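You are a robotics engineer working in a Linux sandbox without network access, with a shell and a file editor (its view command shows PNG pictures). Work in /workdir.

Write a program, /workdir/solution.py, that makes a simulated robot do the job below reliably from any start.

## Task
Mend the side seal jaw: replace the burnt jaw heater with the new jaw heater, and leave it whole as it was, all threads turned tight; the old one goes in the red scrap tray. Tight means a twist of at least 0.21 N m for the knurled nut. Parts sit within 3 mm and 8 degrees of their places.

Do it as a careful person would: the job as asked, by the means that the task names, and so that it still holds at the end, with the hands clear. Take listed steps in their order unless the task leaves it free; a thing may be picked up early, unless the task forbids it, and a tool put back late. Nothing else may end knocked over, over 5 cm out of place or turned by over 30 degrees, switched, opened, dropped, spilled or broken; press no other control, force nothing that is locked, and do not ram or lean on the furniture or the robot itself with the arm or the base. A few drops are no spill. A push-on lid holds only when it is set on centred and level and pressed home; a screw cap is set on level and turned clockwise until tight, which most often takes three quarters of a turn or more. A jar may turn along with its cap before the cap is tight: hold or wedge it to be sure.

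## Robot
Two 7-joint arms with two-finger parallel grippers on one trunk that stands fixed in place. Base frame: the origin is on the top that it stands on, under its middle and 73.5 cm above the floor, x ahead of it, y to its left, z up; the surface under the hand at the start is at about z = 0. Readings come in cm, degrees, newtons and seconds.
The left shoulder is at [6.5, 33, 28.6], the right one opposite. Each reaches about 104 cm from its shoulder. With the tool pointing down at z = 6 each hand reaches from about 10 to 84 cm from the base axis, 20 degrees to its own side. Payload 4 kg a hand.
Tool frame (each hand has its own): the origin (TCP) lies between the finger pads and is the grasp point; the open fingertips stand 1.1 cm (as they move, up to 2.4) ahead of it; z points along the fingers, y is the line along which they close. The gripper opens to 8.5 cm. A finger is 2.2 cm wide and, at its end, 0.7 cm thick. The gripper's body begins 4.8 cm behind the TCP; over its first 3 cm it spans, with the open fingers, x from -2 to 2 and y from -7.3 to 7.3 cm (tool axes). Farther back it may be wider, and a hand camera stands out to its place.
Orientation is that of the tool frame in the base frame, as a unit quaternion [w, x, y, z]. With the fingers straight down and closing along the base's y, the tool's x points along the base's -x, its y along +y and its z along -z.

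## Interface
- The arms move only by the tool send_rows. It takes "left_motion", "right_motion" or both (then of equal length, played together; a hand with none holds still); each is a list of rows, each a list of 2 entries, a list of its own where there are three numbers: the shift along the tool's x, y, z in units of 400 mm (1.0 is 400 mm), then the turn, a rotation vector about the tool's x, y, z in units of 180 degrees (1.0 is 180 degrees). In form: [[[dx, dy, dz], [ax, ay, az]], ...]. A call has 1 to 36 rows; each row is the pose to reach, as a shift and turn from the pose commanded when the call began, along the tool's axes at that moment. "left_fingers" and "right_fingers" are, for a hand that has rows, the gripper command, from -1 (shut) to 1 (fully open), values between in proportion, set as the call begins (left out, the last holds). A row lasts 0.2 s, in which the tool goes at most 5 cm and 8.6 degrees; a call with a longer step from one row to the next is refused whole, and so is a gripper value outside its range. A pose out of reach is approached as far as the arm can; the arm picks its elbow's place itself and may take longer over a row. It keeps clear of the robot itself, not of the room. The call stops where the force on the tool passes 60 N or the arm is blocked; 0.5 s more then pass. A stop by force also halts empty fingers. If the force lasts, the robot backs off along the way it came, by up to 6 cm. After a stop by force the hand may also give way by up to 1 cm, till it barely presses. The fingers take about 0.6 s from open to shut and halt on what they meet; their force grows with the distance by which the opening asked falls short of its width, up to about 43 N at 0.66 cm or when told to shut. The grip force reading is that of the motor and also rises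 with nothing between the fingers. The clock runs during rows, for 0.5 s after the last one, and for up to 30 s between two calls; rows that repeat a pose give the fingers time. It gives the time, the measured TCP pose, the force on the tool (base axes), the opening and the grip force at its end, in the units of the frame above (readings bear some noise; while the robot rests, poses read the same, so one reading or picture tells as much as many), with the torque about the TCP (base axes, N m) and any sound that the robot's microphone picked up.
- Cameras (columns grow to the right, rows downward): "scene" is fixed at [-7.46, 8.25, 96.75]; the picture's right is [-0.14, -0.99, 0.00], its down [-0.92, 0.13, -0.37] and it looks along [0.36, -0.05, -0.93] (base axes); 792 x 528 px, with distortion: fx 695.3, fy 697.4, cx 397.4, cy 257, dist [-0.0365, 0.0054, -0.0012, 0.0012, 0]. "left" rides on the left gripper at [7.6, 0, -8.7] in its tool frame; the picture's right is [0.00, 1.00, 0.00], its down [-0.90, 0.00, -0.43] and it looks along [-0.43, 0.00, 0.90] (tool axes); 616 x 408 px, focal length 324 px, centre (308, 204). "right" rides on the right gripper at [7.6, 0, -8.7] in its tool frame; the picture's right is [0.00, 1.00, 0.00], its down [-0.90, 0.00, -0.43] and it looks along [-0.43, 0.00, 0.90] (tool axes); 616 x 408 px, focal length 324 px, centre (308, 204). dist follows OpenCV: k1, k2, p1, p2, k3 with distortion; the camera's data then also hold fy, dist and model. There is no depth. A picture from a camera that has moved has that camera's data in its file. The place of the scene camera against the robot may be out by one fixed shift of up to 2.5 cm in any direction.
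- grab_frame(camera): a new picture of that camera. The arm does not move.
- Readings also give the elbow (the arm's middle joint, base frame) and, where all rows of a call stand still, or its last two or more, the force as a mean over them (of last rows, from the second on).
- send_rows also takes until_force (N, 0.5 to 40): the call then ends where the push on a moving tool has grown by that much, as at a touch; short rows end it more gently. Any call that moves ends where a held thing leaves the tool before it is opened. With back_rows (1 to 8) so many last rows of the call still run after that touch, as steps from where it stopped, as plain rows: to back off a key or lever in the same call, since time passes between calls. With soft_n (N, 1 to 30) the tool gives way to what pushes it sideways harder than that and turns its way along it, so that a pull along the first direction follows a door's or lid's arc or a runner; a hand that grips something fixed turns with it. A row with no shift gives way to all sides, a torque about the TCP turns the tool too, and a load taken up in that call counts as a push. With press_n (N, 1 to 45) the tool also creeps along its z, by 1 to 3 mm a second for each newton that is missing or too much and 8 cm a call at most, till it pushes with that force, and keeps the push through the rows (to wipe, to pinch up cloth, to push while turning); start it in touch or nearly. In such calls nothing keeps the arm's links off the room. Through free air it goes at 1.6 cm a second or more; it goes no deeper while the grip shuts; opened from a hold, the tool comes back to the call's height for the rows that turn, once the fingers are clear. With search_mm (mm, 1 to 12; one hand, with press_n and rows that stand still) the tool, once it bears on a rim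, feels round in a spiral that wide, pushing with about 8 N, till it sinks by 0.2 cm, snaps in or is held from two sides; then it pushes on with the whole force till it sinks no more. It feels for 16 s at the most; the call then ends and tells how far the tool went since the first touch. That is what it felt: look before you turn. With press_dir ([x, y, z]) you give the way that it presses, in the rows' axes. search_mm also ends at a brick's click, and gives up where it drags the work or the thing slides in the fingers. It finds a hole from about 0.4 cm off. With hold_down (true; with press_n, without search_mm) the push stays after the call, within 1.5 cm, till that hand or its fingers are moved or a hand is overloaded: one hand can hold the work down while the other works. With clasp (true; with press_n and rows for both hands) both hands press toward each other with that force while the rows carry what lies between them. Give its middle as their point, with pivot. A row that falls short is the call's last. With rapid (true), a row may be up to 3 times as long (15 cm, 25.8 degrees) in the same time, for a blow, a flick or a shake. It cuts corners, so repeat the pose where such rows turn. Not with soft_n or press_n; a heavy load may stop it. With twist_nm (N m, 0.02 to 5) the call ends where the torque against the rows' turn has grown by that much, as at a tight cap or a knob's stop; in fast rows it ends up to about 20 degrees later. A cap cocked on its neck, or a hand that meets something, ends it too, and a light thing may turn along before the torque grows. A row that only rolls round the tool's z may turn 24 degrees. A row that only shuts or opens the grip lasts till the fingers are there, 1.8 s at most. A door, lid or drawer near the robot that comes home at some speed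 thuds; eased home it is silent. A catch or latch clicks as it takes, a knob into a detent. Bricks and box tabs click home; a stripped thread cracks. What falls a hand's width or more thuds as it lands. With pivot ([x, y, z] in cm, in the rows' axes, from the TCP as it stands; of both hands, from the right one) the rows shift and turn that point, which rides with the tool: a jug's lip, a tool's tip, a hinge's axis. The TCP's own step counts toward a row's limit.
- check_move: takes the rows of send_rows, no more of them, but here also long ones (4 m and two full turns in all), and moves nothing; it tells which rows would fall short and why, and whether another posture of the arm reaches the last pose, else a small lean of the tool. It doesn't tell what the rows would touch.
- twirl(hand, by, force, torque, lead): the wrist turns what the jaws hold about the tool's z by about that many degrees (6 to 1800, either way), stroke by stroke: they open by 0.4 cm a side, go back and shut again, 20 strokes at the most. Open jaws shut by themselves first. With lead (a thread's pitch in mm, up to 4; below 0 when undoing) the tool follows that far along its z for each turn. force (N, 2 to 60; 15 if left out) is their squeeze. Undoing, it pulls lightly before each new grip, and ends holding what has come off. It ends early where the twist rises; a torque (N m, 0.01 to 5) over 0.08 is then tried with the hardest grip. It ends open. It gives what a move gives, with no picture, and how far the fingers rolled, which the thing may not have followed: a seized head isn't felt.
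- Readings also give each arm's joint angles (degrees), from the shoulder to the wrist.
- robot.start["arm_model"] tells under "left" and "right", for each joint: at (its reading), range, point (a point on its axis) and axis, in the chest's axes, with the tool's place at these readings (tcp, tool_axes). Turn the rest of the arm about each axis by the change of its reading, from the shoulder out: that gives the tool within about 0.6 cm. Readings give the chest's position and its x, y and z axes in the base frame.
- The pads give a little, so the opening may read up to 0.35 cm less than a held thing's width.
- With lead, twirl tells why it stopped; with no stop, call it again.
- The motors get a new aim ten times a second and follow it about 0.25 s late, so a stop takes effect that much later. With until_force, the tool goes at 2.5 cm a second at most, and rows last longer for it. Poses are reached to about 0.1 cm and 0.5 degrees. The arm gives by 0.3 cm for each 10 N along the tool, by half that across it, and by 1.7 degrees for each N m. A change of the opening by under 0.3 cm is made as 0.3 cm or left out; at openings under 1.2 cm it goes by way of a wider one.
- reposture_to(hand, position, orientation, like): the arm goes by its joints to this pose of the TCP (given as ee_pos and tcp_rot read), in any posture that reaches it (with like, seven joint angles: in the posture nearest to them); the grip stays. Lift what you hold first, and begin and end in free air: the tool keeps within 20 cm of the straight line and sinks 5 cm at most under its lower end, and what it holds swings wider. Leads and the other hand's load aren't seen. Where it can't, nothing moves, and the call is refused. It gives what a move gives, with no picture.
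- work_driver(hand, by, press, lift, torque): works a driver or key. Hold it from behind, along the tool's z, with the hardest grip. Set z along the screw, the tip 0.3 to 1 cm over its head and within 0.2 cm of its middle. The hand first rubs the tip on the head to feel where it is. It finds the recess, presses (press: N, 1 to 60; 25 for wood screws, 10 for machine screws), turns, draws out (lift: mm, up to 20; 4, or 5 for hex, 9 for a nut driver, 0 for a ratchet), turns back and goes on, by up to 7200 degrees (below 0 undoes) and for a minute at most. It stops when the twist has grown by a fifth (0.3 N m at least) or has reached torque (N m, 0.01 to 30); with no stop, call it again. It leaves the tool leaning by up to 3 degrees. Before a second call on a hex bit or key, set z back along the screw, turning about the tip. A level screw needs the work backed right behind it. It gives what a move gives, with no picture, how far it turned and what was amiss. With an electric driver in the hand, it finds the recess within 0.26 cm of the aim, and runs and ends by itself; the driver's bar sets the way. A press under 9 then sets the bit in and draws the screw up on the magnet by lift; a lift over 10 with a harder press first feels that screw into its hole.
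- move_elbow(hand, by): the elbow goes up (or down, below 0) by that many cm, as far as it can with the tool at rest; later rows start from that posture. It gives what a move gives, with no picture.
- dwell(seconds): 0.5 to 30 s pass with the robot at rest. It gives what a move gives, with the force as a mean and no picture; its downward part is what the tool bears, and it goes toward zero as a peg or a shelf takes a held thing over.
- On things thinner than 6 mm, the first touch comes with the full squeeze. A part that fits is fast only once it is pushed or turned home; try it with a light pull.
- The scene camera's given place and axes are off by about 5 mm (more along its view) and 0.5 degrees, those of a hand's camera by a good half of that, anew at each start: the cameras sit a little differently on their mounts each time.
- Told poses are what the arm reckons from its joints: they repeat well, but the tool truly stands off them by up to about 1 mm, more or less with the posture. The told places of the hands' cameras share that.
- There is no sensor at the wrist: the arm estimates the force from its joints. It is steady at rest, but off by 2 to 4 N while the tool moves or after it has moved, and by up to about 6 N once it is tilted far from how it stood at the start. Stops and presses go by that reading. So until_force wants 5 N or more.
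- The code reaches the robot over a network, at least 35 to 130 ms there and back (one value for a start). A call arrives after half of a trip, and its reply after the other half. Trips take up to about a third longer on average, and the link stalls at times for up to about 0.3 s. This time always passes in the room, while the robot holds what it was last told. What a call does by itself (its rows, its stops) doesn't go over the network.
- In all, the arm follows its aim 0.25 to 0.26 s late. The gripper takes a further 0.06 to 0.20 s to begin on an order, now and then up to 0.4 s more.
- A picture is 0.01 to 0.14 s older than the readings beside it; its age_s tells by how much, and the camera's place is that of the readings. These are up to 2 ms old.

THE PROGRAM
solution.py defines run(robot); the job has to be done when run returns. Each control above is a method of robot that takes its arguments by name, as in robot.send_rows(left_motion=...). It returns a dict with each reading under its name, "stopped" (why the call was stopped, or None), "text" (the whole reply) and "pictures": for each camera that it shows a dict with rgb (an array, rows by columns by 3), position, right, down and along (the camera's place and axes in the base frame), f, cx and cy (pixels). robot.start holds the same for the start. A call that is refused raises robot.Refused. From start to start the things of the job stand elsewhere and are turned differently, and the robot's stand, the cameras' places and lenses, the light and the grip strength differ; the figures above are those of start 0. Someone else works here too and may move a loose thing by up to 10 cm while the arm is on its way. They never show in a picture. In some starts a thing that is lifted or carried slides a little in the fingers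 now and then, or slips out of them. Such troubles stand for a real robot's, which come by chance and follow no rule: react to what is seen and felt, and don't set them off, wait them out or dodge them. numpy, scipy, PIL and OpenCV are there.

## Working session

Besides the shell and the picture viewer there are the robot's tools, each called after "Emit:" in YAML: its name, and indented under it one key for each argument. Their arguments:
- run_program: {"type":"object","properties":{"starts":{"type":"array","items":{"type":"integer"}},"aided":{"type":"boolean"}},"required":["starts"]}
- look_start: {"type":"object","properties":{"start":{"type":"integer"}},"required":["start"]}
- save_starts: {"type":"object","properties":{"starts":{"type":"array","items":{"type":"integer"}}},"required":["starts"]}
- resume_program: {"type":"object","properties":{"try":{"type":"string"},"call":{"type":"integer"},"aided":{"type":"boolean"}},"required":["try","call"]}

Start 0 reads:
clock: 0.0
left_ee_pos: [33.27, 31.73, 36.68]
left_tcp_rot: [0.0, 0.0, 1.0, 0.0]
left_ft_force: [-0.1, -0.1, 0.0]
left_wrist_torque: [-0.01, 0.03, 0.02]
left_finger_gap: 8.52
left_finger_force: 0.1
left_joint angles: [85.4, -20.0, 59.8, 102.0, 17.2, 88.5, 152.3]
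left_elbow: [5.82, 46.92, 68.32]
right_ee_pos: [45.93, 1.65, 36.23]
right_tcp_rot: [0.0, 0.0, 1.0, 0.0]
right_ft_force: [-0.1, 0.1, 0.0]
right_wrist_torque: [-0.02, -0.01, 0.0]
right_finger_gap: 8.52
right_finger_force: 0.0
right_joint angles: [39.9, 30.8, -1.8, 54.8, 0.9, 94.5, 138.6]
right_elbow: [22.81, -19.6, 64.69]
chest position: [0.01, 0.01, 28.59]
chest axes: [[1.0, -0.0002, 0.0], [0.0002, 1.0, 0.0], [0.0, 0.0, 1.0]]
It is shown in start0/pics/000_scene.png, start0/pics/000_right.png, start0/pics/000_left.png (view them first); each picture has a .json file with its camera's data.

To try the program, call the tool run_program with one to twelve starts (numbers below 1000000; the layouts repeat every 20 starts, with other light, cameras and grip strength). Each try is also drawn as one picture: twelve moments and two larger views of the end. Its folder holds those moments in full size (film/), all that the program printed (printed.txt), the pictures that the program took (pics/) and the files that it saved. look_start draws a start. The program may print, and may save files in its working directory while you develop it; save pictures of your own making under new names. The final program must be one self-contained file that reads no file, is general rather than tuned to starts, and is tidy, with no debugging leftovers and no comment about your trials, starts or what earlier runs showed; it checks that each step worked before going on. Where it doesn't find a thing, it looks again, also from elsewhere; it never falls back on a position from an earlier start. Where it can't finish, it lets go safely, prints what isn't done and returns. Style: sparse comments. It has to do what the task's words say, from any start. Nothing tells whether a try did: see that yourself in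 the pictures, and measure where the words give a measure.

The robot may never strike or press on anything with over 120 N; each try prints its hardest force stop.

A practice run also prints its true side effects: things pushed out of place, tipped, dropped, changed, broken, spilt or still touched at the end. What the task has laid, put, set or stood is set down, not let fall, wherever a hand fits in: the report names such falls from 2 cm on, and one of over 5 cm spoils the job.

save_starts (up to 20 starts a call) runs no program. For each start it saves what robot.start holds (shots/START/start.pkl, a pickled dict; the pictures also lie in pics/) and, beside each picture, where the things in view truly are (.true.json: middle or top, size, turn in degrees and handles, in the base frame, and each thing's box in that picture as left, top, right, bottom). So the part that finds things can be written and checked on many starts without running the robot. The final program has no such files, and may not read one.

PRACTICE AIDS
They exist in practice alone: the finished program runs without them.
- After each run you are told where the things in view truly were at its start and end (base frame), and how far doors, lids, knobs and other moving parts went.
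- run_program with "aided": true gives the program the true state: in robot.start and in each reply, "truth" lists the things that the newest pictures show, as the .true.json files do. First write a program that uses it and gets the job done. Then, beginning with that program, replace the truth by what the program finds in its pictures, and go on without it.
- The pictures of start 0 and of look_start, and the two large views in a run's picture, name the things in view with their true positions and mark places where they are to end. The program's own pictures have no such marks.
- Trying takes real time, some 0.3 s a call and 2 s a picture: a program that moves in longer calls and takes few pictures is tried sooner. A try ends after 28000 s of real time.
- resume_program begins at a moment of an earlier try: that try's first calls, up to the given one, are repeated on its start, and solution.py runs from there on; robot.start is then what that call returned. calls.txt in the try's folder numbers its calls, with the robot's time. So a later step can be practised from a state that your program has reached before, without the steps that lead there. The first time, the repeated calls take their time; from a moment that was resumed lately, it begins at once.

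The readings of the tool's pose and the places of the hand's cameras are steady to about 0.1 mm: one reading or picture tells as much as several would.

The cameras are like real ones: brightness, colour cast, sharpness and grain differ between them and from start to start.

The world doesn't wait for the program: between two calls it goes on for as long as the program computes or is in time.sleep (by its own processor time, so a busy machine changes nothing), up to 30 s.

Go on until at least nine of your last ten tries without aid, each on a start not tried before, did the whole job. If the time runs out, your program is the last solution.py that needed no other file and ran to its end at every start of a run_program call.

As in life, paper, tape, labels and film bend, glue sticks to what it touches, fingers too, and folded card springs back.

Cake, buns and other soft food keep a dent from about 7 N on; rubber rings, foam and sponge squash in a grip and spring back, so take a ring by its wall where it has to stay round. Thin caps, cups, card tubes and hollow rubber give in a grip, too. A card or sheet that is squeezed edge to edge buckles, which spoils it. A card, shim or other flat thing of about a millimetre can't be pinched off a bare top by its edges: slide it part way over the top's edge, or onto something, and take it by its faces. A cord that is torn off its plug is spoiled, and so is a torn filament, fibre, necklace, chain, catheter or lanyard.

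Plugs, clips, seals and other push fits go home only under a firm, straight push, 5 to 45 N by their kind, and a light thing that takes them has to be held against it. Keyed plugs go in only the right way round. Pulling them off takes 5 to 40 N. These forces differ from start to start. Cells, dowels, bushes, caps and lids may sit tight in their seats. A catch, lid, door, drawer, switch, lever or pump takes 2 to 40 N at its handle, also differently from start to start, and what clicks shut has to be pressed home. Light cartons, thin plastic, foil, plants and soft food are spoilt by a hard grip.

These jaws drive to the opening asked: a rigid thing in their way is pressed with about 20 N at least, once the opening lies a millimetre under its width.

```bash
cd /workdir; ls -laR . | head -50; cat start0/pics/*.json; nproc; python3 -c "import cv2, scipy, numpy; print(cv2.__version__, scipy.__version__, numpy.__version__)"
```

```text
.:
total 16
drwxr-xr-x  4 agent agent 4096 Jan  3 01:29 .
drwxr-xr-x 22 root  root  4096 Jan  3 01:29 ..
drwxr-xr-x  2 agent agent 4096 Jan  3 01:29 pics
drwxr-xr-x  3 agent agent 4096 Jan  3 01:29 start0

./pics:
total 8
drwxr-xr-x 2 agent agent 4096 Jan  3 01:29 .
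drwxr-xr-x 4 agent agent 4096 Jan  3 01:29 ..

./start0:
total 12
drwxr-xr-x 3 agent agent 4096 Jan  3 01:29 .
drwxr-xr-x 4 agent agent 4096 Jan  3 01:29 ..
drwxr-xr-x 2 agent agent 4096 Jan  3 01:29 pics

./start0/pics:
total 1316
drwxr-xr-x 2 agent agent   4096 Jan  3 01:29 .
drwxr-xr-x 3 agent agent   4096 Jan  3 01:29 ..
-rw-r--r-- 1 agent agent    194 Jan  1  1970 000_left.json
-rw-r--r-- 1 agent agent 304475 Jan  1  1970 000_left.png
-rw-r--r-- 1 agent agent    189 Jan  1  1970 000_right.json
-rw-r--r-- 1 agent agent 396578 Jan  1  1970 000_right.png
-rw-r--r-- 1 agent agent    274 Jan  1  1970 000_scene.json
-rw-r--r-- 1 agent agent 620972 Jan  1  1970 000_scene.png
{"position": [25.68, 31.77, 45.37], "right": [0.0003, 1.0, -0.0001], "down": [0.9026, -0.0002, 0.4305], "along": [0.4305, -0.0003, -0.9026], "f": 324.5, "cx": 308.0, "cy": 204.0, "age_s": 0.098}{"position": [38.35, 1.59, 45.05], "right": [-0.0003, 1.0, -0.0], "down": [0.9026, 0.0003, 0.4303], "along": [0.4303, 0.0002, -0.9026], "f": 324.5, "cx": 308.0, "cy": 204.0, "age_s": 0.117}{"position": [-7.46, 8.25, 96.75], "right": [-0.1428, -0.9898, 0.0], "down": [-0.9208, 0.1329, -0.3667], "along": [0.3629, -0.0524, -0.9303], "f": 695.3, "cx": 397.4, "cy": 257.0, "fy": 697.4, "dist": [-0.0365, 0.0054, -0.0012, 0.0012, 0], "model": "radial", "age_s": 0.109}2
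4.12.0 1.16.1 2.3.5
```

View /workdir/start0/pics/000_scene.png

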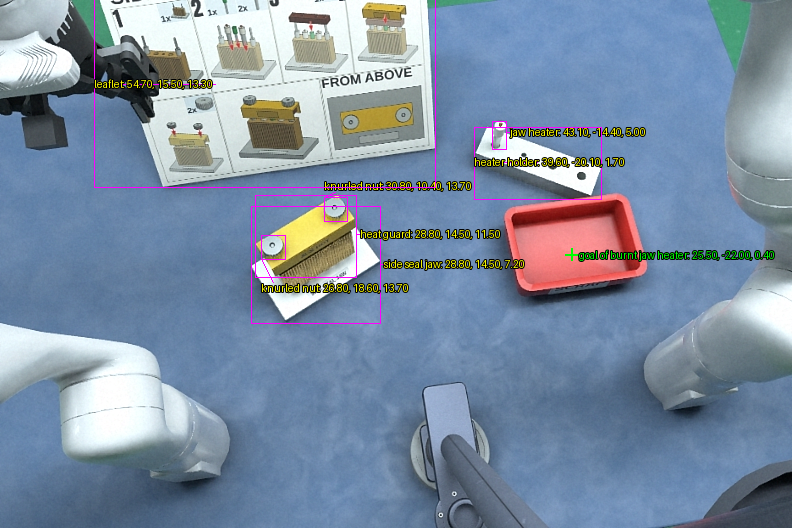

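View /workdir/start0/pics/000_right.png

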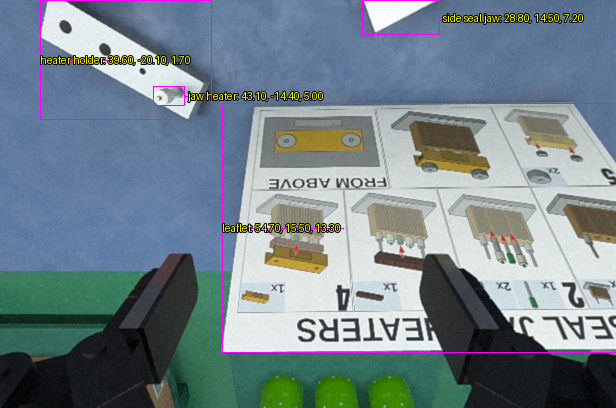

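View /workdir/start0/pics/000_left.png

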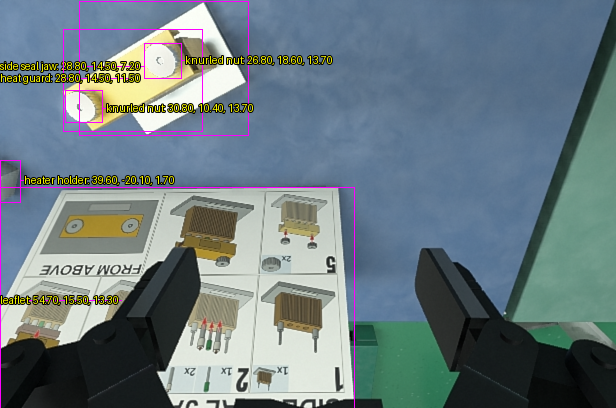

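Emit:
save_starts:
  starts: [0,1,2,3,4,5,6,7,8,9,10,11,12,13,14,15,16,17,18,19]

```text
shots/0: start.pkl, pics/000_scene.true.json, pics/000_right.true.json, pics/000_left.true.json
shots/1: start.pkl, pics/000_scene.true.json, pics/000_right.true.json, pics/000_left.true.json
shots/2: start.pkl, pics/000_scene.true.json, pics/000_right.true.json, pics/000_left.true.json
shots/3: start.pkl, pics/000_scene.true.json, pics/000_right.true.json, pics/000_left.true.json
shots/4: start.pkl, pics/000_scene.true.json, pics/000_right.true.json, pics/000_left.true.json
shots/5: start.pkl, pics/000_scene.true.json, pics/000_right.true.json, pics/000_left.true.json
shots/6: start.pkl, pics/000_scene.true.json, pics/000_right.true.json, pics/000_left.true.json
shots/7: start.pkl, pics/000_scene.true.json, pics/000_right.true.json, pics/000_left.true.json
shots/8: start.pkl, pics/000_scene.true.json, pics/000_right.true.json, pics/000_left.true.json
shots/9: start.pkl, pics/000_scene.true.json, pics/000_right.true.json, pics/000_left.true.json
shots/10: start.pkl, pics/000_scene.true.json, pics/000_right.true.json, pics/000_left.true.json
shots/11: start.pkl, pics/000_scene.true.json, pics/000_right.true.json, pics/000_left.true.json
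shots/12: start.pkl, pics/000_scene.true.json, pics/000_right.true.json, pics/000_left.true.json
shots/13: start.pkl, pics/000_scene.true.json, pics/000_right.true.json, pics/000_left.true.json
shots/14: start.pkl, pics/000_scene.true.json, pics/000_right.true.json, pics/000_left.true.json
shots/15: start.pkl, pics/000_scene.true.json, pics/000_right.true.json, pics/000_left.true.json
shots/16: start.pkl, pics/000_scene.true.json, pics/000_right.true.json, pics/000_left.true.json
shots/17: start.pkl, pics/000_scene.true.json, pics/000_right.true.json, pics/000_left.true.json
shots/18: start.pkl, pics/000_scene.true.json, pics/000_right.true.json, pics/000_left.true.json
shots/19: start.pkl, pics/000_scene.true.json, pics/000_right.true.json, pics/000_left.true.json
```

```bash
cd /workdir; ls -R shots/0; cat shots/0/pics/000_scene.true.json; echo; cat shots/1/pics/000_scene.true.json; python3 -c "
import pickle
s=pickle.load(open('shots/0/start.pkl','rb'))
for k,v in s.items():
    if k=='pictures':
        for c,p in v.items(): print(c,{a:(b if a!='rgb' else b.shape) for a,b in p.items()})
    else: print(k,':',v)
"
python3 -c "
from PIL import Image
for b in range(0,20,4):
    im=Image.new('RGB',(792*2,528*2))
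    for i in range(4):
        im.paste(Image.open(f'shots/{b+i}/pics/000_scene.png'),((i%2)*792,(i//2)*528))
    im.save(f'pics/m{b}.png')
"
```

```text
shots/0:
pics
start.pkl

shots/0/pics:
000_left.json
000_left.png
000_left.true.json
000_right.json
000_right.png
000_right.true.json
000_scene.json
000_scene.png
000_scene.true.json
{"time_s": 0.0, "things": [{"name": "side seal jaw", "centre": [28.8, 14.5, 7.2], "size": [16.0, 10.0, 14.4], "yaw": -64.0, "tilt": 0, "foot_top_z": [0.0, 14.4], "box": [251, 206, 380, 323]}, {"name": "jaw heater", "centre": [43.1, -14.4, 5.0], "size": [1.6, 1.6, 8.6], "yaw": -121.0, "tilt": 0, "foot_top_z": [0.7, 9.3], "box": [492, 121, 506, 149]}, {"name": "heat guard", "centre": [28.8, 14.5, 11.5], "size": [12.4, 4.2, 2.8], "yaw": -64.0, "tilt": 0, "foot_top_z": [10.1, 12.9], "box": [255, 195, 356, 277]}, {"name": "knurled nut", "centre": [26.8, 18.6, 13.7], "size": [2.8, 2.8, 1.6], "yaw": -64.0, "tilt": 0, "foot_top_z": [12.9, 14.5], "box": [261, 235, 285, 259]}, {"name": "knurled nut", "centre": [30.8, 10.4, 13.7], "size": [2.8, 2.8, 1.6], "yaw": -64.0, "tilt": 0, "foot_top_z": [12.9, 14.5], "box": [324, 197, 347, 221]}, {"name": "red scrap tray", "top": [25.5, -22.0, 0.4], "size": [14.6, 9.1], "yaw": -90.0}, {"name": "leaflet", "centre": [54.7, 15.5, 13.3], "size": [42.0, 19.3, 26.5], "yaw": -89.0, "tilt": 0, "foot_top_z": [0.0, 26.5], "box": [94, -21, 435, 187]}, {"name": "heater holder", "centre": [39.6, -20.1, 1.7], "size": [18.0, 5.0, 3.3], "yaw": -121.0, "tilt": 0, "foot_top_z": [0.0, 3.3], "box": [474, 127, 601, 199]}]}
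{"time_s": 0.0, "things": [{"name": "side seal jaw", "centre": [40.8, 9.5, 7.2], "size": [16.0, 10.0, 14.4], "yaw": -115.0, "tilt": 0, "foot_top_z": [0.0, 14.4], "box": [335, 300, 493, 470]}, {"name": "jaw heater", "centre": [51.0, -6.6, 5.0], "size": [1.6, 1.6, 8.6], "yaw": -119.0, "tilt": 0, "foot_top_z": [0.7, 9.3], "box": [390, 286, 402, 321]}, {"name": "terminal bar", "centre": [40.8, 9.5, 11.8], "size": [11.4, 2.8, 1.6], "yaw": -115.0, "tilt": 0, "foot_top_z": [11.0, 12.6], "box": [369, 341, 384, 360]}, {"name": "heat guard", "centre": [40.8, 9.5, 11.5], "size": [12.4, 4.2, 2.8], "yaw": -115.0, "tilt": 0, "foot_top_z": [10.1, 12.9], "box": [361, 307, 470, 371]}, {"name": "knurled nut", "centre": [42.8, 13.6, 13.7], "size": [2.8, 2.8, 1.6], "yaw": -115.0, "tilt": 0, "foot_top_z": [12.9, 14.5], "box": [371, 317, 397, 340]}, {"name": "knurled nut", "centre": [38.9, 5.3, 13.7], "size": [2.8, 2.8, 1.6], "yaw": -115.0, "tilt": 0, "foot_top_z": [12.9, 14.5], "box": [435, 295, 460, 316]}, {"name": "heater holder", "centre": [47.8, -12.5, 1.7], "size": [18.0, 5.0, 3.3], "yaw": -119.0, "tilt": 0, "foot_top_z": [0.0, 3.3], "box": [391, 293, 490, 330]}, {"name": "scrap tray", "centre": [30.5, -17.0, 2.5], "size": [17.0, 11.5, 5.0], "yaw": -90.0, "tilt": 0, "foot_top_z": [0.0, 5.0], "box": [499, 283, 612, 377]}, {"name": "leaflet", "centre": [66.3, 9.5, 13.3], "size": [42.0, 19.3, 26.5], "yaw": -89.0, "tilt": 0, "foot_top_z": [0.0, 26.5], "box": [42, 143, 375, 492]}]}stopped : None
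text : clock: 0.0
left_ee_pos: [33.27, 31.73, 36.68]
left_tcp_rot: [0.0, 0.0, 1.0, 0.0]
left_ft_force: [-0.1, -0.1, 0.0]
left_wrist_torque: [-0.01, 0.03, 0.02]
left_finger_gap: 8.52
left_finger_force: 0.1
left_joint angles: [85.4, -20.0, 59.8, 102.0, 17.2, 88.5, 152.3]
left_elbow: [5.82, 46.92, 68.32]
right_ee_pos: [45.93, 1.65, 36.23]
right_tcp_rot: [0.0, 0.0, 1.0, 0.0]
right_ft_force: [-0.1, 0.1, 0.0]
right_wrist_torque: [-0.02, -0.01, 0.0]
right_finger_gap: 8.52
right_finger_force: 0.0
right_joint angles: [39.9, 30.8, -1.8, 54.8, 0.9, 94.5, 138.6]
right_elbow: [22.81, -19.6, 64.69]
chest position: [0.01, 0.01, 28.59]
chest axes: [[1.0, -0.0002, 0.0], [0.0002, 1.0, 0.0], [0.0, 0.0, 1.0]]
clock : 0.0
left_ee_pos : [33.27, 31.73, 36.68]
left_tcp_rot : [0.0, 0.0, 1.0, 0.0]
left_ft_force : [-0.1, -0.1, 0.0]
left_wrist_torque : [-0.01, 0.03, 0.02]
left_finger_gap : 8.52
left_finger_force : 0.1
left_joint angles : [85.4, -20.0, 59.8, 102.0, 17.2, 88.5, 152.3]
left_elbow : [5.82, 46.92, 68.32]
right_ee_pos : [45.93, 1.65, 36.23]
right_tcp_rot : [0.0, 0.0, 1.0, 0.0]
right_ft_force : [-0.1, 0.1, 0.0]
right_wrist_torque : [-0.02, -0.01, 0.0]
right_finger_gap : 8.52
right_finger_force : 0.0
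right_joint angles : [39.9, 30.8, -1.8, 54.8, 0.9, 94.5, 138.6]
right_elbow : [22.81, -19.6, 64.69]
chest position : [0.01, 0.01, 28.59]
chest axes : [[1.0, -0.0002, 0.0], [0.0002, 1.0, 0.0], [0.0, 0.0, 1.0]]
scene {'position': array([-7.46,  8.25, 96.75]), 'right': array([-0.1428, -0.9898,  0.    ]), 'down': array([-0.9208,  0.1329, -0.3667]), 'along': array([ 0.3629, -0.0524, -0.9303]), 'f': 695.3, 'cx': 397.4, 'cy': 257.0, 'fy': 697.4, 'dist': array([-0.0365,  0.0054, -0.0012,  0.0012,  0.    ]), 'model': 'radial', 'age_s': 0.109, 'rgb': (528, 792, 3)}
right {'position': array([38.35,  1.59, 45.05]), 'right': array([-3.e-04,  1.e+00, -0.e+00]), 'down': array([9.026e-01, 3.000e-04, 4.303e-01]), 'along': array([ 4.303e-01,  2.000e-04, -9.026e-01]), 'f': 324.5, 'cx': 308.0, 'cy': 204.0, 'age_s': 0.117, 'rgb': (408, 616, 3)}
left {'position': array([25.68, 31.77, 45.37]), 'right': array([ 3.e-04,  1.e+00, -1.e-04]), 'down': array([ 9.026e-01, -2.000e-04,  4.305e-01]), 'along': array([ 4.305e-01, -3.000e-04, -9.026e-01]), 'f': 324.5, 'cx': 308.0, 'cy': 204.0, 'age_s': 0.098, 'rgb': (408, 616, 3)}
arm_model : {'left': {'at': [85.45, -20.02, 59.82, 102.01, 17.22, 88.45, 152.31], 'range': [[-175.0, 175.0], [-126.0, 126.0], [-175.0, 175.0], [2.0, 145.0], [-175.0, 175.0], [-117.0, 117.0], [-175.0, 175.0]], 'point': [[6.0, 33.0, -12.83], [6.54, 33.04, 0.0], [6.6, 40.27, 19.77], [5.75, 46.91, 39.73], [23.92, 36.69, 39.35], [33.29, 31.75, 39.06], [33.28, 31.74, 22.31]], 'axis': [[0.0, 0.0, -1.0], [0.9968, 0.0793, 0.0], [-0.0272, 0.3413, 0.9396], [0.4367, 0.8495, -0.296], [0.8852, -0.4645, -0.0272], [0.4647, 0.8855, 0.0], [-0.0002, 0.0001, -1.0]], 'slides': [False, False, False, False, False, False, False], 'tcp': [33.28, 31.74, 8.11], 'tool_axes': [[-1.0, -0.0001, 0.0002], [-0.0001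, 1.0, 0.0001], [-0.0002, 0.0001, -1.0]]}, 'right': {'at': [39.92, 30.8, -1.8, 54.76, 0.92, 94.45, 138.63], 'range': [[-175.0, 175.0], [-126.0, 126.0], [-175.0, 175.0], [2.0, 145.0], [-175.0, 175.0], [-117.0, 117.0], [-175.0, 175.0]], 'point': [[6.0, -33.0, -12.83], [6.34, -33.41, 0.0], [15.02, -26.99, 18.07], [22.85, -19.6, 36.16], [38.02, -5.38, 37.79], [45.93, 1.62, 38.61], [45.92, 1.63, 21.86]], 'axis': [[0.0, 0.0, 1.0], [-0.6418, 0.7669, 0.0], [-0.3927, -0.3286, -0.859], [-0.6621, 0.7492, 0.0161], [-0.7479, -0.6593, -0.0777], [-0.6613, 0.7501, 0.0001], [0.0001, -0.0001, 1.0]], 'slides': [False, False, False, False, False, False, False], 'tcp': [45.92, 1.63, 7.66], 'tool_axes': [[-1.0, -0.0004, 0.0001], [-0.0004, 1.0, 0.0001], [-0.0001, 0.0001, -1.0]]}}
```

View /workdir/pics/m0.png

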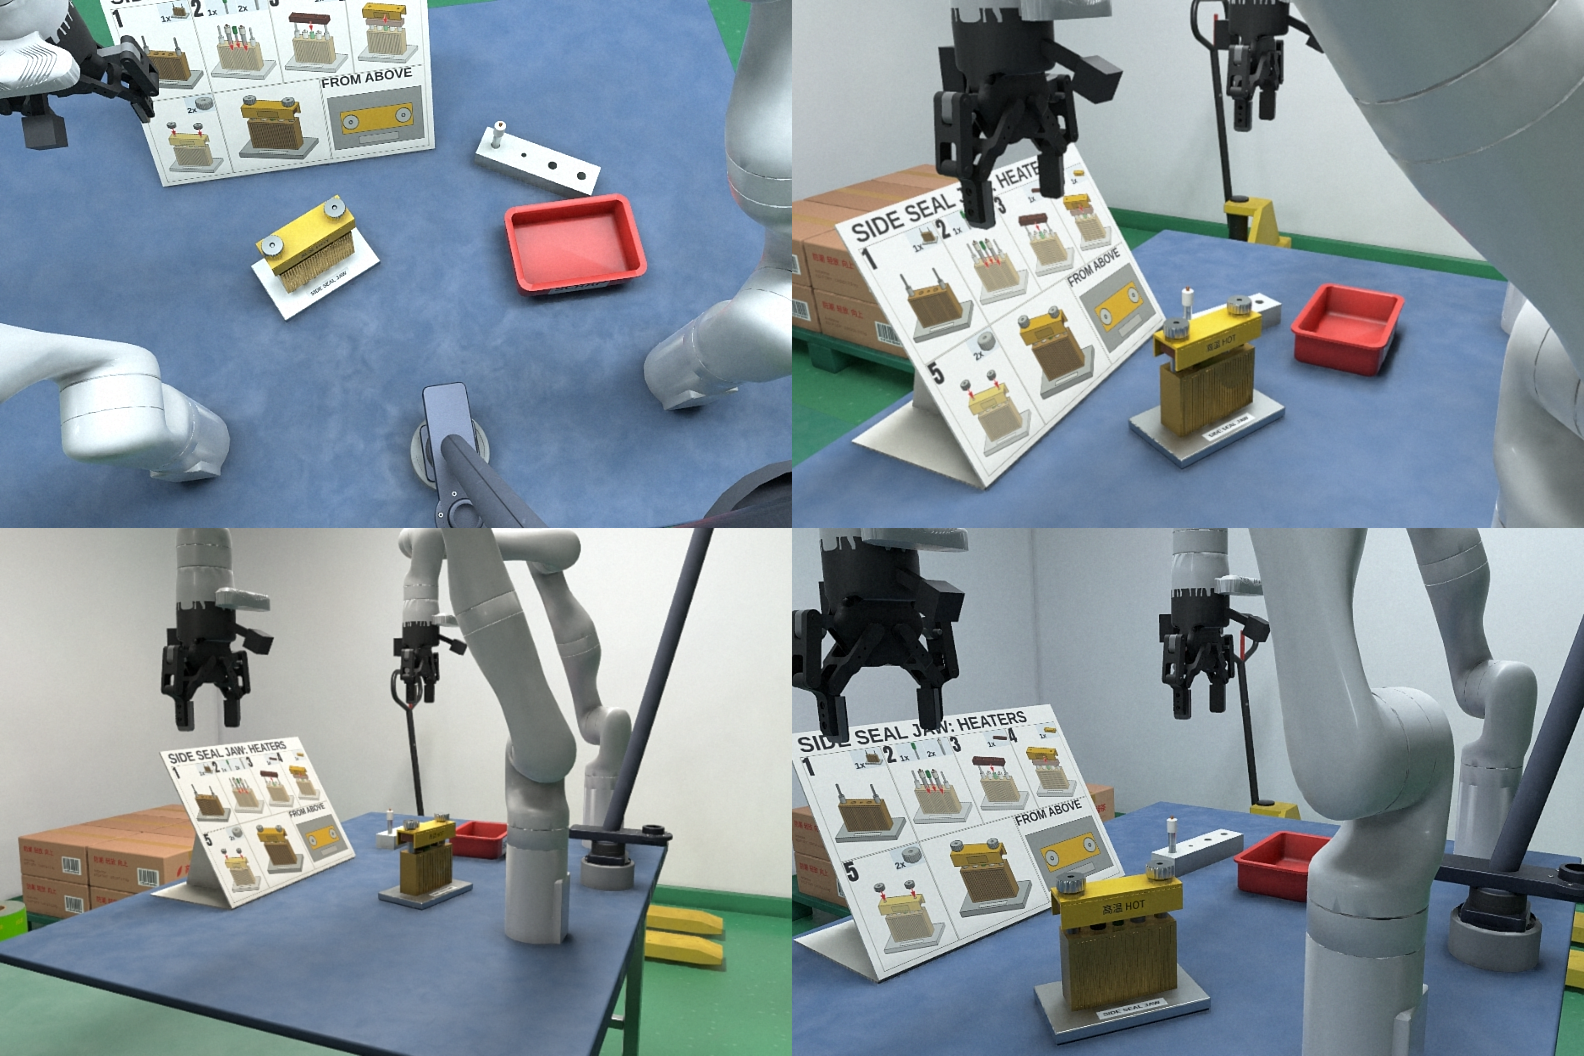

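View /workdir/pics/m4.png

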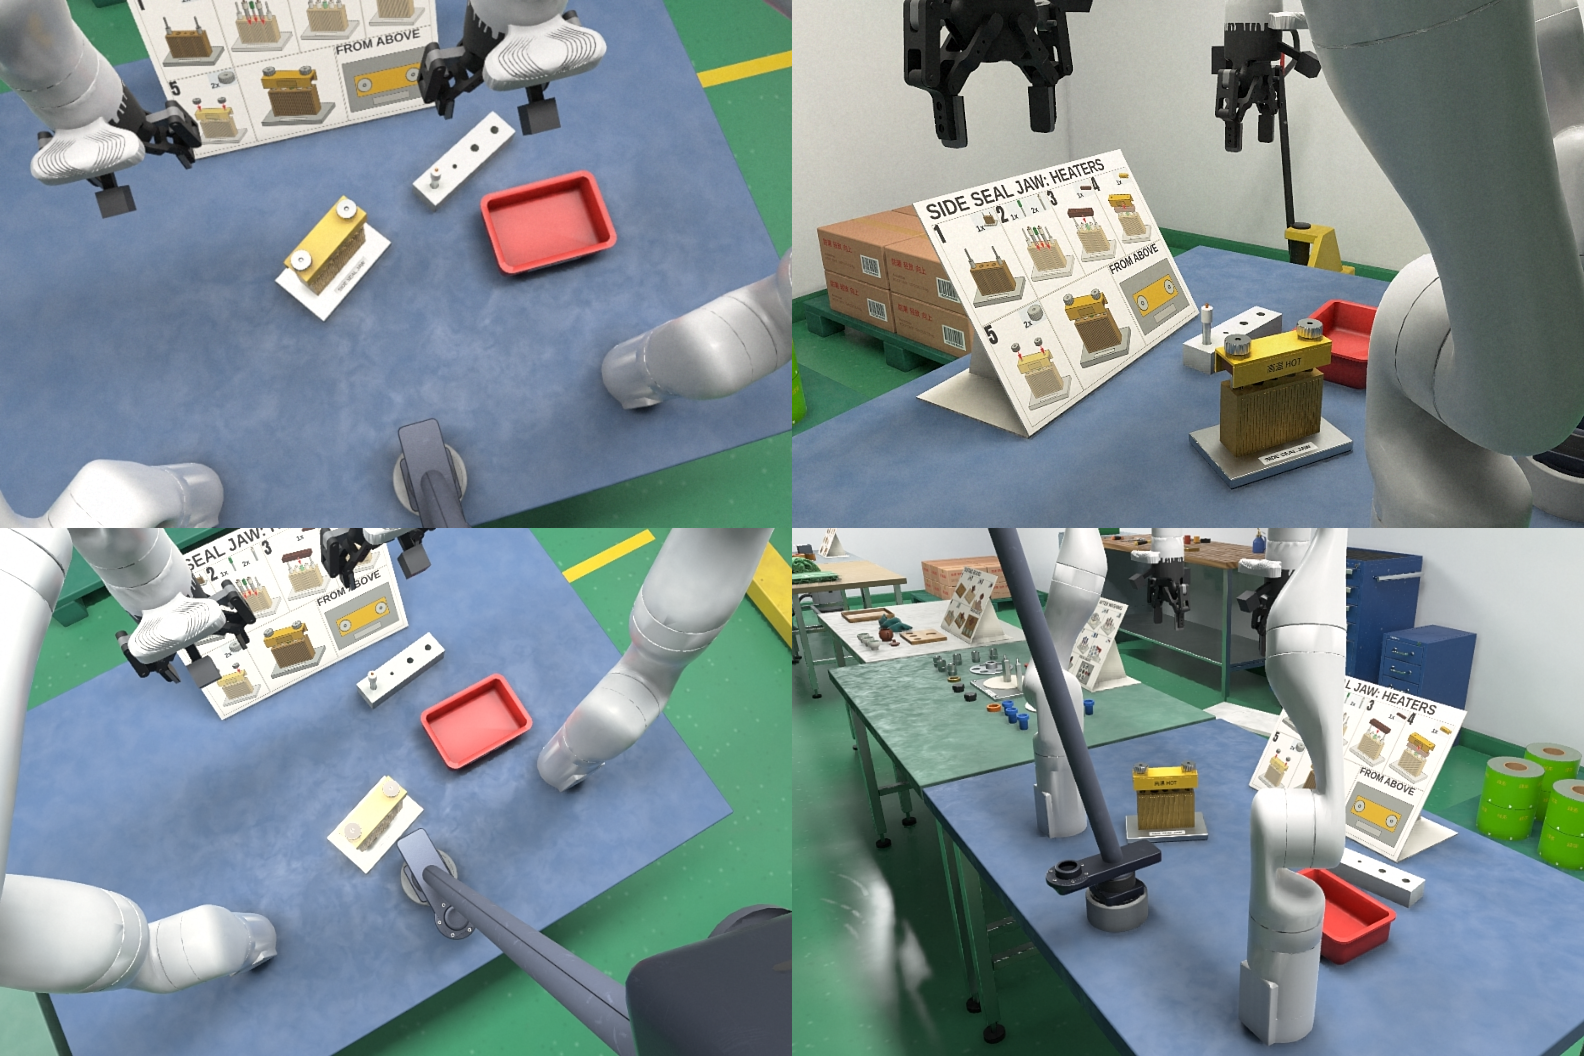

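```bash
cd /workdir; python3 -c "
import pickle,json
import numpy as np
np.set_printoptions(precision=1,suppress=True)
for i in range(20):
    s=pickle.load(open(f'shots/{i}/start.pkl','rb'))
    th={}
    for c in ['scene','left','right']:
        for t in json.load(open(f'shots/{i}/pics/000_{c}.true.json'))['things']:
            th[(t['name'],tuple(t.get('centre',t.get('top'))))]=t
    print(i,'L',s['left_ee_pos'],'R',s['right_ee_pos'],s['left_tcp_rot'],s['right_tcp_rot'],'cam',s['pictures']['scene']['position'],s['chest position'], s['pictures']['left']['f'],s['pictures']['left']['rgb'].shape, 'dist' in s['pictures']['left'])
    print('    ','; '.join(f\"{k[0]} {k[1]} {t['yaw']}\" for k,t in sorted(th.items()) if k[0] not in ('knurled nut','heat guard','terminal bar')))
"
```

```text
0 L [33.27, 31.73, 36.68] R [45.93, 1.65, 36.23] [0.0, 0.0, 1.0, 0.0] [0.0, 0.0, 1.0, 0.0] cam [-7.5  8.2 96.8] [0.01, 0.01, 28.59] 324.5 (408, 616, 3) False
     heater holder (39.6, -20.1, 1.7) -121.0; jaw heater (43.1, -14.4, 5.0) -121.0; leaflet (54.7, 15.5, 13.3) -89.0; red scrap tray (25.5, -22.0, 0.4) -90.0; side seal jaw (28.8, 14.5, 7.2) -64.0
1 L [49.35, 29.52, 31.57] R [44.17, -12.79, 32.12] [0.0, 0.0, 1.0, 0.0] [0.0, 0.0, 1.0, 0.0] cam [13.  74.5 49.3] [-0.01, 0.01, 28.59] 324.5 (408, 616, 3) False
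     heater holder (47.8, -12.5, 1.7) -119.0; jaw heater (51.0, -6.6, 5.0) -119.0; leaflet (66.3, 9.5, 13.3) -89.0; scrap tray (30.5, -17.0, 2.5) -90.0; side seal jaw (40.8, 9.5, 7.2) -115.0
2 L [42.62, 62.9, 33.34] R [37.34, 4.74, 35.52] [-0.001, 0.003, 1.0, 0.002] [0.001, 0.001, 1.0, 0.001] cam [-17.8 134.4  39.8] [0.0, -0.0, 28.57] 324.5 (408, 616, 3) False
     burnt jaw heater (29.5, 23.2, 7.2) -104.0; heater holder (50.8, -17.7, 1.7) -98.0; jaw heater (28.5, 19.1, 7.2) -104.0; jaw heater (51.7, -11.1, 5.0) -98.0; leaflet (64.4, 22.5, 13.3) -92.0; red scrap tray (30.5, -17.0, 0.4) -90.0; scrap tray (30.5, -17.0, 2.5) -90.0; side seal jaw (29.0, 21.1, 7.2) -104.0
3 L [44.73, 46.13, 29.95] R [37.38, 4.41, 27.92] [0.0, -0.001, 1.0, 0.0] [0.0, 0.001, 1.0, 0.0] cam [-7.2 83.3 37.6] [0.02, -0.0, 28.6] 324.5 (408, 616, 3) False
     burnt jaw heater (32.6, 33.2, 7.2) -125.0; heat probe (31.4, 31.5, 7.9) -125.0; heater holder (47.8, -13.0, 1.7) -100.0; jaw heater (30.2, 29.7, 7.2) -125.0; jaw heater (48.9, -6.4, 5.0) -100.0; leaflet (64.8, 20.2, 13.3) -94.0; red scrap tray (30.5, -12.0, 0.4) -90.0; scrap tray (30.5, -12.0, 2.5) -90.0; side seal jaw (31.4, 31.5, 7.2) -125.0
4 L [40.3, 22.23, 31.68] R [34.75, -14.39, 39.38] [0.001, 0.0, 1.0, 0.0] [0.0, 0.0, 1.0, 0.0] cam [ 6.   2.3 97.4] [0.01, 0.0, 28.58] 324.5 (408, 616, 3) False
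     heater holder (44.3, -18.4, 1.7) -61.0; jaw heater (41.1, -12.5, 5.0) -61.0; leaflet (65.8, 2.4, 13.3) -91.0; red scrap tray (30.5, -27.0, 0.4) -90.0; scrap tray (30.5, -27.0, 2.5) -90.0; side seal jaw (33.8, 5.5, 7.2) -54.0
5 L [42.67, 33.7, 38.37] R [44.41, -11.72, 31.27] [0.001, 0.0, 1.0, 0.001] [-0.001, 0.0, 1.0, -0.001] cam [ 0.4 72.3 47.3] [0.01, -0.0, 28.57] 324.5 (408, 616, 3) False
     burnt jaw heater (30.8, 11.1, 7.2) -120.0; heater holder (45.9, -11.1, 1.7) -97.0; jaw heater (28.6, 7.5, 7.2) -120.0; jaw heater (46.7, -4.4, 5.0) -97.0; leaflet (64.9, 3.1, 13.3) -86.0; scrap tray (30.5, -17.0, 2.5) -90.0; side seal jaw (29.7, 9.3, 7.2) -120.0
6 L [35.1, 13.51, 38.92] R [35.81, -11.44, 38.93] [-0.001, 0.0, 1.0, 0.001] [0.0, 0.0, 1.0, 0.0] cam [-3.5  7.9 99.7] [0.0, -0.01, 28.58] 324.5 (408, 616, 3) False
     heater holder (37.5, -15.5, 1.7) -81.0; jaw heater (36.4, -8.8, 5.0) -81.0; leaflet (55.7, -1.0, 13.3) -90.0; red scrap tray (20.5, -22.0, 0.4) -90.0; scrap tray (20.5, -22.0, 2.5) -90.0; side seal jaw (13.3, 3.5, 7.2) -71.0
7 L [45.16, 53.27, 33.6] R [37.36, 4.61, 36.77] [0.0, 0.0, 1.0, 0.0] [-0.001, 0.001, 1.0, 0.001] cam [-43.9 -85.6  68.2] [0.0, -0.02, 28.59] 324.5 (408, 616, 3) False
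     burnt jaw heater (20.4, 20.8, 7.2) -29.0; heater holder (41.2, -16.9, 1.7) -79.0; jaw heater (24.0, 18.8, 7.2) -29.0; jaw heater (39.8, -10.3, 5.0) -79.0; leaflet (59.2, 5.8, 13.3) -89.0; red scrap tray (25.5, -22.0, 0.4) -90.0; side seal jaw (22.2, 19.8, 7.2) -29.0
8 L [38.8, 24.69, 32.15] R [37.52, -3.05, 33.54] [0.0, 0.0, 1.0, 0.0] [0.0, 0.001, 1.0, 0.0] cam [-0.5 77.8 53.4] [0.01, -0.0, 28.58] 324.5 (408, 616, 3) False
     heater holder (41.3, -9.7, 1.7) -105.0; jaw heater (43.0, -3.1, 5.0) -105.0; leaflet (60.6, 19.9, 13.3) -87.0; red scrap tray (25.5, -12.0, 0.4) -90.0; scrap tray (25.5, -12.0, 2.5) -90.0; side seal jaw (35.0, 11.6, 7.2) -90.0
9 L [37.07, 50.55, 39.0] R [37.69, -0.11, 35.3] [0.0, 0.0, 1.0, 0.0] [0.0, 0.001, 1.0, -0.002] cam [-4.2 92.  42.6] [0.0, 0.0, 28.58] 324.5 (408, 616, 3) False
     burnt jaw heater (24.3, 17.7, 7.2) -138.0; heat probe (22.7, 16.3, 7.9) -138.0; heater holder (47.8, -15.7, 1.7) -118.0; jaw heater (21.2, 14.9, 7.2) -138.0; jaw heater (51.0, -9.7, 5.0) -118.0; leaflet (59.0, 20.8, 13.3) -94.0; red scrap tray (30.5, -12.0, 0.4) -90.0; scrap tray (30.5, -12.0, 2.5) -90.0; side seal jaw (22.7, 16.3, 7.2) -138.0
10 L [42.75, 16.9, 37.45] R [42.12, -18.42, 34.3] [-0.001, 0.0, 1.0, 0.0] [0.001, 0.0, 1.0, 0.001] cam [ 2.8 73.2 38. ] [0.0, -0.0, 28.58] 324.5 (408, 616, 3) False
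     burnt jaw heater (30.4, 2.4, 7.2) -146.0; heat probe (28.6, 1.2, 7.9) -146.0; heater holder (41.7, -20.4, 1.7) -103.0; jaw heater (26.9, 0.0, 7.2) -146.0; jaw heater (43.2, -13.8, 5.0) -103.0; leaflet (60.0, 6.6, 13.3) -93.0; scrap tray (25.5, -22.0, 2.5) -90.0; side seal jaw (28.6, 1.2, 7.2) -146.0
11 L [47.86, 48.8, 29.96] R [45.83, -4.03, 36.73] [0.0, 0.0, 1.0, 0.0] [0.0, 0.002, 1.0, 0.001] cam [  13.6 -103.    55.2] [-0.0, -0.0, 28.57] 324.5 (408, 616, 3) False
     heater holder (44.3, -20.4, 1.7) -101.0; jaw heater (45.6, -13.8, 5.0) -101.0; leaflet (57.5, 22.4, 13.3) -79.0; red scrap tray (25.5, -17.0, 0.4) -90.0; scrap tray (25.5, -17.0, 2.5) -90.0; side seal jaw (26.7, 13.1, 7.2) -129.0
12 L [33.64, 16.78, 40.17] R [36.27, -9.86, 36.24] [0.0, 0.001, 1.0, 0.0] [0.0, 0.0, 1.0, 0.0] cam [ 9.7 79.8 41.4] [0.0, -0.0, 28.58] 324.5 (408, 616, 3) False
     burnt jaw heater (42.8, 6.0, 7.2) -106.0; heater holder (42.7, -20.8, 1.7) -68.0; jaw heater (40.2, -14.6, 5.0) -68.0; jaw heater (41.6, 2.0, 7.2) -106.0; leaflet (60.5, 9.6, 13.3) -90.0; red scrap tray (22.7, -6.9, 0.4) 47.0; scrap tray (22.7, -6.9, 2.5) 47.0; side seal jaw (42.2, 4.0, 7.2) -106.0
13 L [44.99, 59.1, 30.7] R [37.47, 3.4, 27.87] [-0.002, 0.001, 1.0, 0.0] [0.0, 0.0, 1.0, 0.0] cam [-25.3 -36.9  44.9] [-0.01, 0.01, 28.59] 324.5 (408, 616, 3) False
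     burnt jaw heater (24.8, 30.9, 7.2) -49.0; heat probe (26.2, 29.3, 7.9) -49.0; heater holder (47.5, -13.5, 1.7) -92.0; jaw heater (27.5, 27.7, 7.2) -49.0; jaw heater (47.8, -6.7, 5.0) -92.0; leaflet (62.7, 26.9, 13.3) -88.0; red scrap tray (28.1, 2.3, 0.4) -91.0; scrap tray (28.1, 2.3, 2.5) -91.0; side seal jaw (26.2, 29.3, 7.2) -49.0
14 L [41.81, 60.33, 30.65] R [37.59, 0.83, 34.78] [-0.001, 0.0, 1.0, 0.0] [0.0, -0.001, 1.0, 0.0] cam [-14.3  95.9  43.1] [0.01, -0.0, 28.59] 324.5 (408, 616, 3) False
     burnt jaw heater (30.8, 32.4, 7.2) -111.0; heat probe (30.0, 30.4, 7.9) -111.0; heater holder (46.4, -6.8, 1.7) -53.0; jaw heater (29.3, 28.5, 7.2) -111.0; jaw heater (42.3, -1.4, 5.0) -53.0; leaflet (53.6, 32.9, 13.3) -100.0; red scrap tray (30.5, -7.0, 0.4) -90.0; scrap tray (30.5, -7.0, 2.5) -90.0; side seal jaw (30.0, 30.4, 7.2) -111.0
15 L [42.73, 16.96, 34.42] R [41.79, -19.17, 35.99] [0.0, 0.0, 1.0, 0.0] [0.0, 0.0, 1.0, 0.0] cam [24.4 65.3 43.4] [-0.01, 0.0, 28.59] 324.5 (408, 616, 3) False
     burnt jaw heater (35.5, 0.6, 7.2) -168.0; heat probe (33.4, 0.2, 7.9) -168.0; heater holder (45.0, -22.8, 1.7) -107.0; jaw heater (31.4, -0.2, 7.2) -168.0; jaw heater (47.0, -16.3, 5.0) -107.0; leaflet (63.0, -5.0, 13.3) -94.0; red scrap tray (30.5, -27.0, 0.4) -90.0; scrap tray (30.5, -27.0, 2.5) -90.0; side seal jaw (33.4, 0.2, 7.2) -168.0
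16 L [34.86, 52.15, 36.06] R [37.04, 6.77, 36.42] [0.001, 0.001, 1.0, 0.0] [0.002, 0.001, 1.0, 0.0] cam [-15.8  82.3  53.7] [0.01, -0.0, 28.58] 324.5 (408, 616, 3) False
     heater holder (40.4, -4.3, 1.7) -67.0; jaw heater (37.8, 1.9, 5.0) -67.0; leaflet (59.7, 16.9, 13.3) -86.0; red scrap tray (25.5, -12.0, 0.4) -90.0; scrap tray (25.5, -12.0, 2.5) -90.0; side seal jaw (24.0, 19.0, 7.2) -113.0
17 L [44.41, 31.33, 37.64] R [36.73, -8.3, 36.0] [0.001, 0.0, 1.0, 0.0] [0.001, 0.0, 1.0, 0.0] cam [ 3.1 76.7 47.1] [0.01, 0.01, 28.57] 324.5 (408, 616, 3) False
     burnt jaw heater (34.4, 13.2, 7.2) -117.0; heater holder (42.6, -24.6, 1.7) -84.0; jaw heater (32.5, 9.5, 7.2) -117.0; jaw heater (41.8, -17.9, 5.0) -84.0; leaflet (61.2, -1.4, 13.3) -89.0; red scrap tray (29.2, -11.0, 0.4) 85.0; scrap tray (29.2, -11.0, 2.5) 85.0; side seal jaw (33.4, 11.4, 7.2) -117.0
18 L [44.05, 47.07, 38.29] R [37.13, 5.91, 30.22] [0.0, 0.001, 1.0, 0.0] [0.0, 0.0, 1.0, 0.0] cam [ 9.2 14.7 97.8] [0.01, 0.01, 28.57] 324.5 (408, 616, 3) False
     heater holder (46.3, -8.2, 1.7) -93.0; jaw heater (46.7, -1.5, 5.0) -93.0; leaflet (59.8, 24.9, 13.3) -84.0; red scrap tray (33.1, 0.2, 0.4) 75.0; scrap tray (33.1, 0.2, 2.5) 75.0; side seal jaw (30.6, 30.0, 7.2) -47.0
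19 L [49.4, 22.59, 32.11] R [42.2, -18.31, 31.94] [0.0, 0.001, 1.0, 0.0] [0.0, -0.001, 1.0, 0.001] cam [21.4 90.9 49.3] [0.01, -0.0, 28.57] 324.5 (408, 616, 3) False
     heater holder (36.7, -19.4, 1.7) -97.0; jaw heater (37.5, -12.7, 5.0) -97.0; leaflet (56.4, 24.6, 13.3) -102.0; scrap tray (25.5, -17.0, 2.5) -90.0; side seal jaw (25.5, 3.2, 7.2) -45.0
```

```bash
cd /workdir; python3 -c "
from PIL import Image
im=Image.new('RGB',(528*3,352*4))
for i in range(12):
    im.paste(Image.open(f'shots/{8+i}/pics/000_scene.png').resize((528,352)),((i%3)*528,(i//3)*352))
im.save('pics/m8.png')
"
python3 -c "
import json
for i in (3,14):
  for t in json.load(open(f'/workdir/shots/{i}/pics/000_scene.true.json'))['things']: print(t)
"
```

```text
{'name': 'side seal jaw', 'centre': [31.4, 31.5, 7.2], 'size': [16.0, 10.0, 14.4], 'yaw': -125.0, 'tilt': 0, 'foot_top_z': [0.0, 14.4], 'box': [241, 383, 419, 518]}
{'name': 'jaw heater', 'centre': [48.9, -6.4, 5.0], 'size': [1.6, 1.6, 8.6], 'yaw': -100.0, 'tilt': 0, 'foot_top_z': [0.7, 9.3], 'box': [374, 288, 386, 325]}
{'name': 'jaw heater', 'centre': [30.2, 29.7, 7.2], 'size': [1.6, 1.6, 8.6], 'yaw': -125.0, 'tilt': 0, 'foot_top_z': [2.9, 11.5], 'box': [338, 388, 353, 395]}
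{'name': 'heat probe', 'centre': [31.4, 31.5, 7.9], 'size': [1.2, 1.2, 6.0], 'yaw': -125.0, 'tilt': 0, 'foot_top_z': [4.9, 10.9], 'box': [320, 391, 332, 398]}
{'name': 'terminal bar', 'centre': [31.4, 31.5, 11.8], 'size': [11.4, 2.8, 1.6], 'yaw': -125.0, 'tilt': 0, 'foot_top_z': [11.0, 12.6]}
{'name': 'heat guard', 'centre': [31.4, 31.5, 11.5], 'size': [12.4, 4.2, 2.8], 'yaw': -125.0, 'tilt': 0, 'foot_top_z': [10.1, 12.9], 'box': [259, 345, 391, 402]}
{'name': 'knurled nut', 'centre': [34.1, 35.2, 13.7], 'size': [2.8, 2.8, 1.6], 'yaw': -125.0, 'tilt': 0, 'foot_top_z': [12.9, 14.5], 'box': [264, 344, 294, 367]}
{'name': 'knurled nut', 'centre': [28.8, 27.7, 13.7], 'size': [2.8, 2.8, 1.6], 'yaw': -125.0, 'tilt': 0, 'foot_top_z': [12.9, 14.5], 'box': [353, 332, 382, 353]}
{'name': 'burnt jaw heater', 'centre': [32.6, 33.2, 7.2], 'size': [1.6, 1.6, 8.6], 'yaw': -125.0, 'tilt': 0, 'foot_top_z': [2.9, 11.5], 'box': [298, 394, 315, 402]}
{'name': 'red scrap tray', 'top': [30.5, -12.0, 0.4], 'size': [14.6, 9.1], 'yaw': -90.0}
{'name': 'scrap tray', 'centre': [30.5, -12.0, 2.5], 'size': [17.0, 11.5, 5.0], 'yaw': -90.0, 'tilt': 0, 'foot_top_z': [0.0, 5.0], 'box': [441, 303, 540, 374]}
{'name': 'heater holder', 'centre': [47.8, -13.0, 1.7], 'size': [18.0, 5.0, 3.3], 'yaw': -100.0, 'tilt': 0, 'foot_top_z': [0.0, 3.3], 'box': [359, 301, 452, 350]}
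{'name': 'leaflet', 'centre': [64.8, 20.2, 13.3], 'size': [42.0, 19.3, 26.5], 'yaw': -94.0, 'tilt': 0, 'foot_top_z': [0.0, 26.5], 'box': [-11, 176, 333, 458]}
{'name': 'side seal jaw', 'centre': [30.0, 30.4, 7.2], 'size': [16.0, 10.0, 14.4], 'yaw': -111.0, 'tilt': 0, 'foot_top_z': [0.0, 14.4], 'box': [329, 337, 479, 449]}
{'name': 'jaw heater', 'centre': [42.3, -1.4, 5.0], 'size': [1.6, 1.6, 8.6], 'yaw': -53.0, 'tilt': 0, 'foot_top_z': [0.7, 9.3], 'box': [445, 270, 455, 305]}
{'name': 'jaw heater', 'centre': [29.3, 28.5, 7.2], 'size': [1.6, 1.6, 8.6], 'yaw': -111.0, 'tilt': 0, 'foot_top_z': [2.9, 11.5], 'box': [412, 341, 425, 347]}
{'name': 'heat probe', 'centre': [30.0, 30.4, 7.9], 'size': [1.2, 1.2, 6.0], 'yaw': -111.0, 'tilt': 0, 'foot_top_z': [4.9, 10.9], 'box': [399, 345, 409, 351]}
{'name': 'terminal bar', 'centre': [30.0, 30.4, 11.8], 'size': [11.4, 2.8, 1.6], 'yaw': -111.0, 'tilt': 0, 'foot_top_z': [11.0, 12.6], 'box': [358, 329, 369, 345]}
{'name': 'heat guard', 'centre': [30.0, 30.4, 11.5], 'size': [12.4, 4.2, 2.8], 'yaw': -111.0, 'tilt': 0, 'foot_top_z': [10.1, 12.9], 'box': [351, 305, 455, 356]}
{'name': 'knurled nut', 'centre': [31.7, 34.7, 13.7], 'size': [2.8, 2.8, 1.6], 'yaw': -111.0, 'tilt': 0, 'foot_top_z': [12.9, 14.5], 'box': [359, 308, 385, 327]}
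{'name': 'knurled nut', 'centre': [28.4, 26.1, 13.7], 'size': [2.8, 2.8, 1.6], 'yaw': -111.0, 'tilt': 0, 'foot_top_z': [12.9, 14.5], 'box': [423, 294, 447, 311]}
{'name': 'burnt jaw heater', 'centre': [30.8, 32.4, 7.2], 'size': [1.6, 1.6, 8.6], 'yaw': -111.0, 'tilt': 0, 'foot_top_z': [2.9, 11.5], 'box': [383, 349, 397, 355]}
{'name': 'red scrap tray', 'top': [30.5, -7.0, 0.4], 'size': [14.6, 9.1], 'yaw': -90.0}
{'name': 'scrap tray', 'centre': [30.5, -7.0, 2.5], 'size': [17.0, 11.5, 5.0], 'yaw': -90.0, 'tilt': 0, 'foot_top_z': [0.0, 5.0], 'box': [472, 280, 547, 347]}
{'name': 'heater holder', 'centre': [46.4, -6.8, 1.7], 'size': [18.0, 5.0, 3.3], 'yaw': -53.0, 'tilt': 0, 'foot_top_z': [0.0, 3.3], 'box': [426, 277, 466, 327]}
{'name': 'leaflet', 'centre': [53.6, 32.9, 13.3], 'size': [42.0, 19.3, 26.5], 'yaw': -100.0, 'tilt': 0, 'foot_top_z': [0.0, 26.5], 'box': [70, 169, 394, 458]}
```

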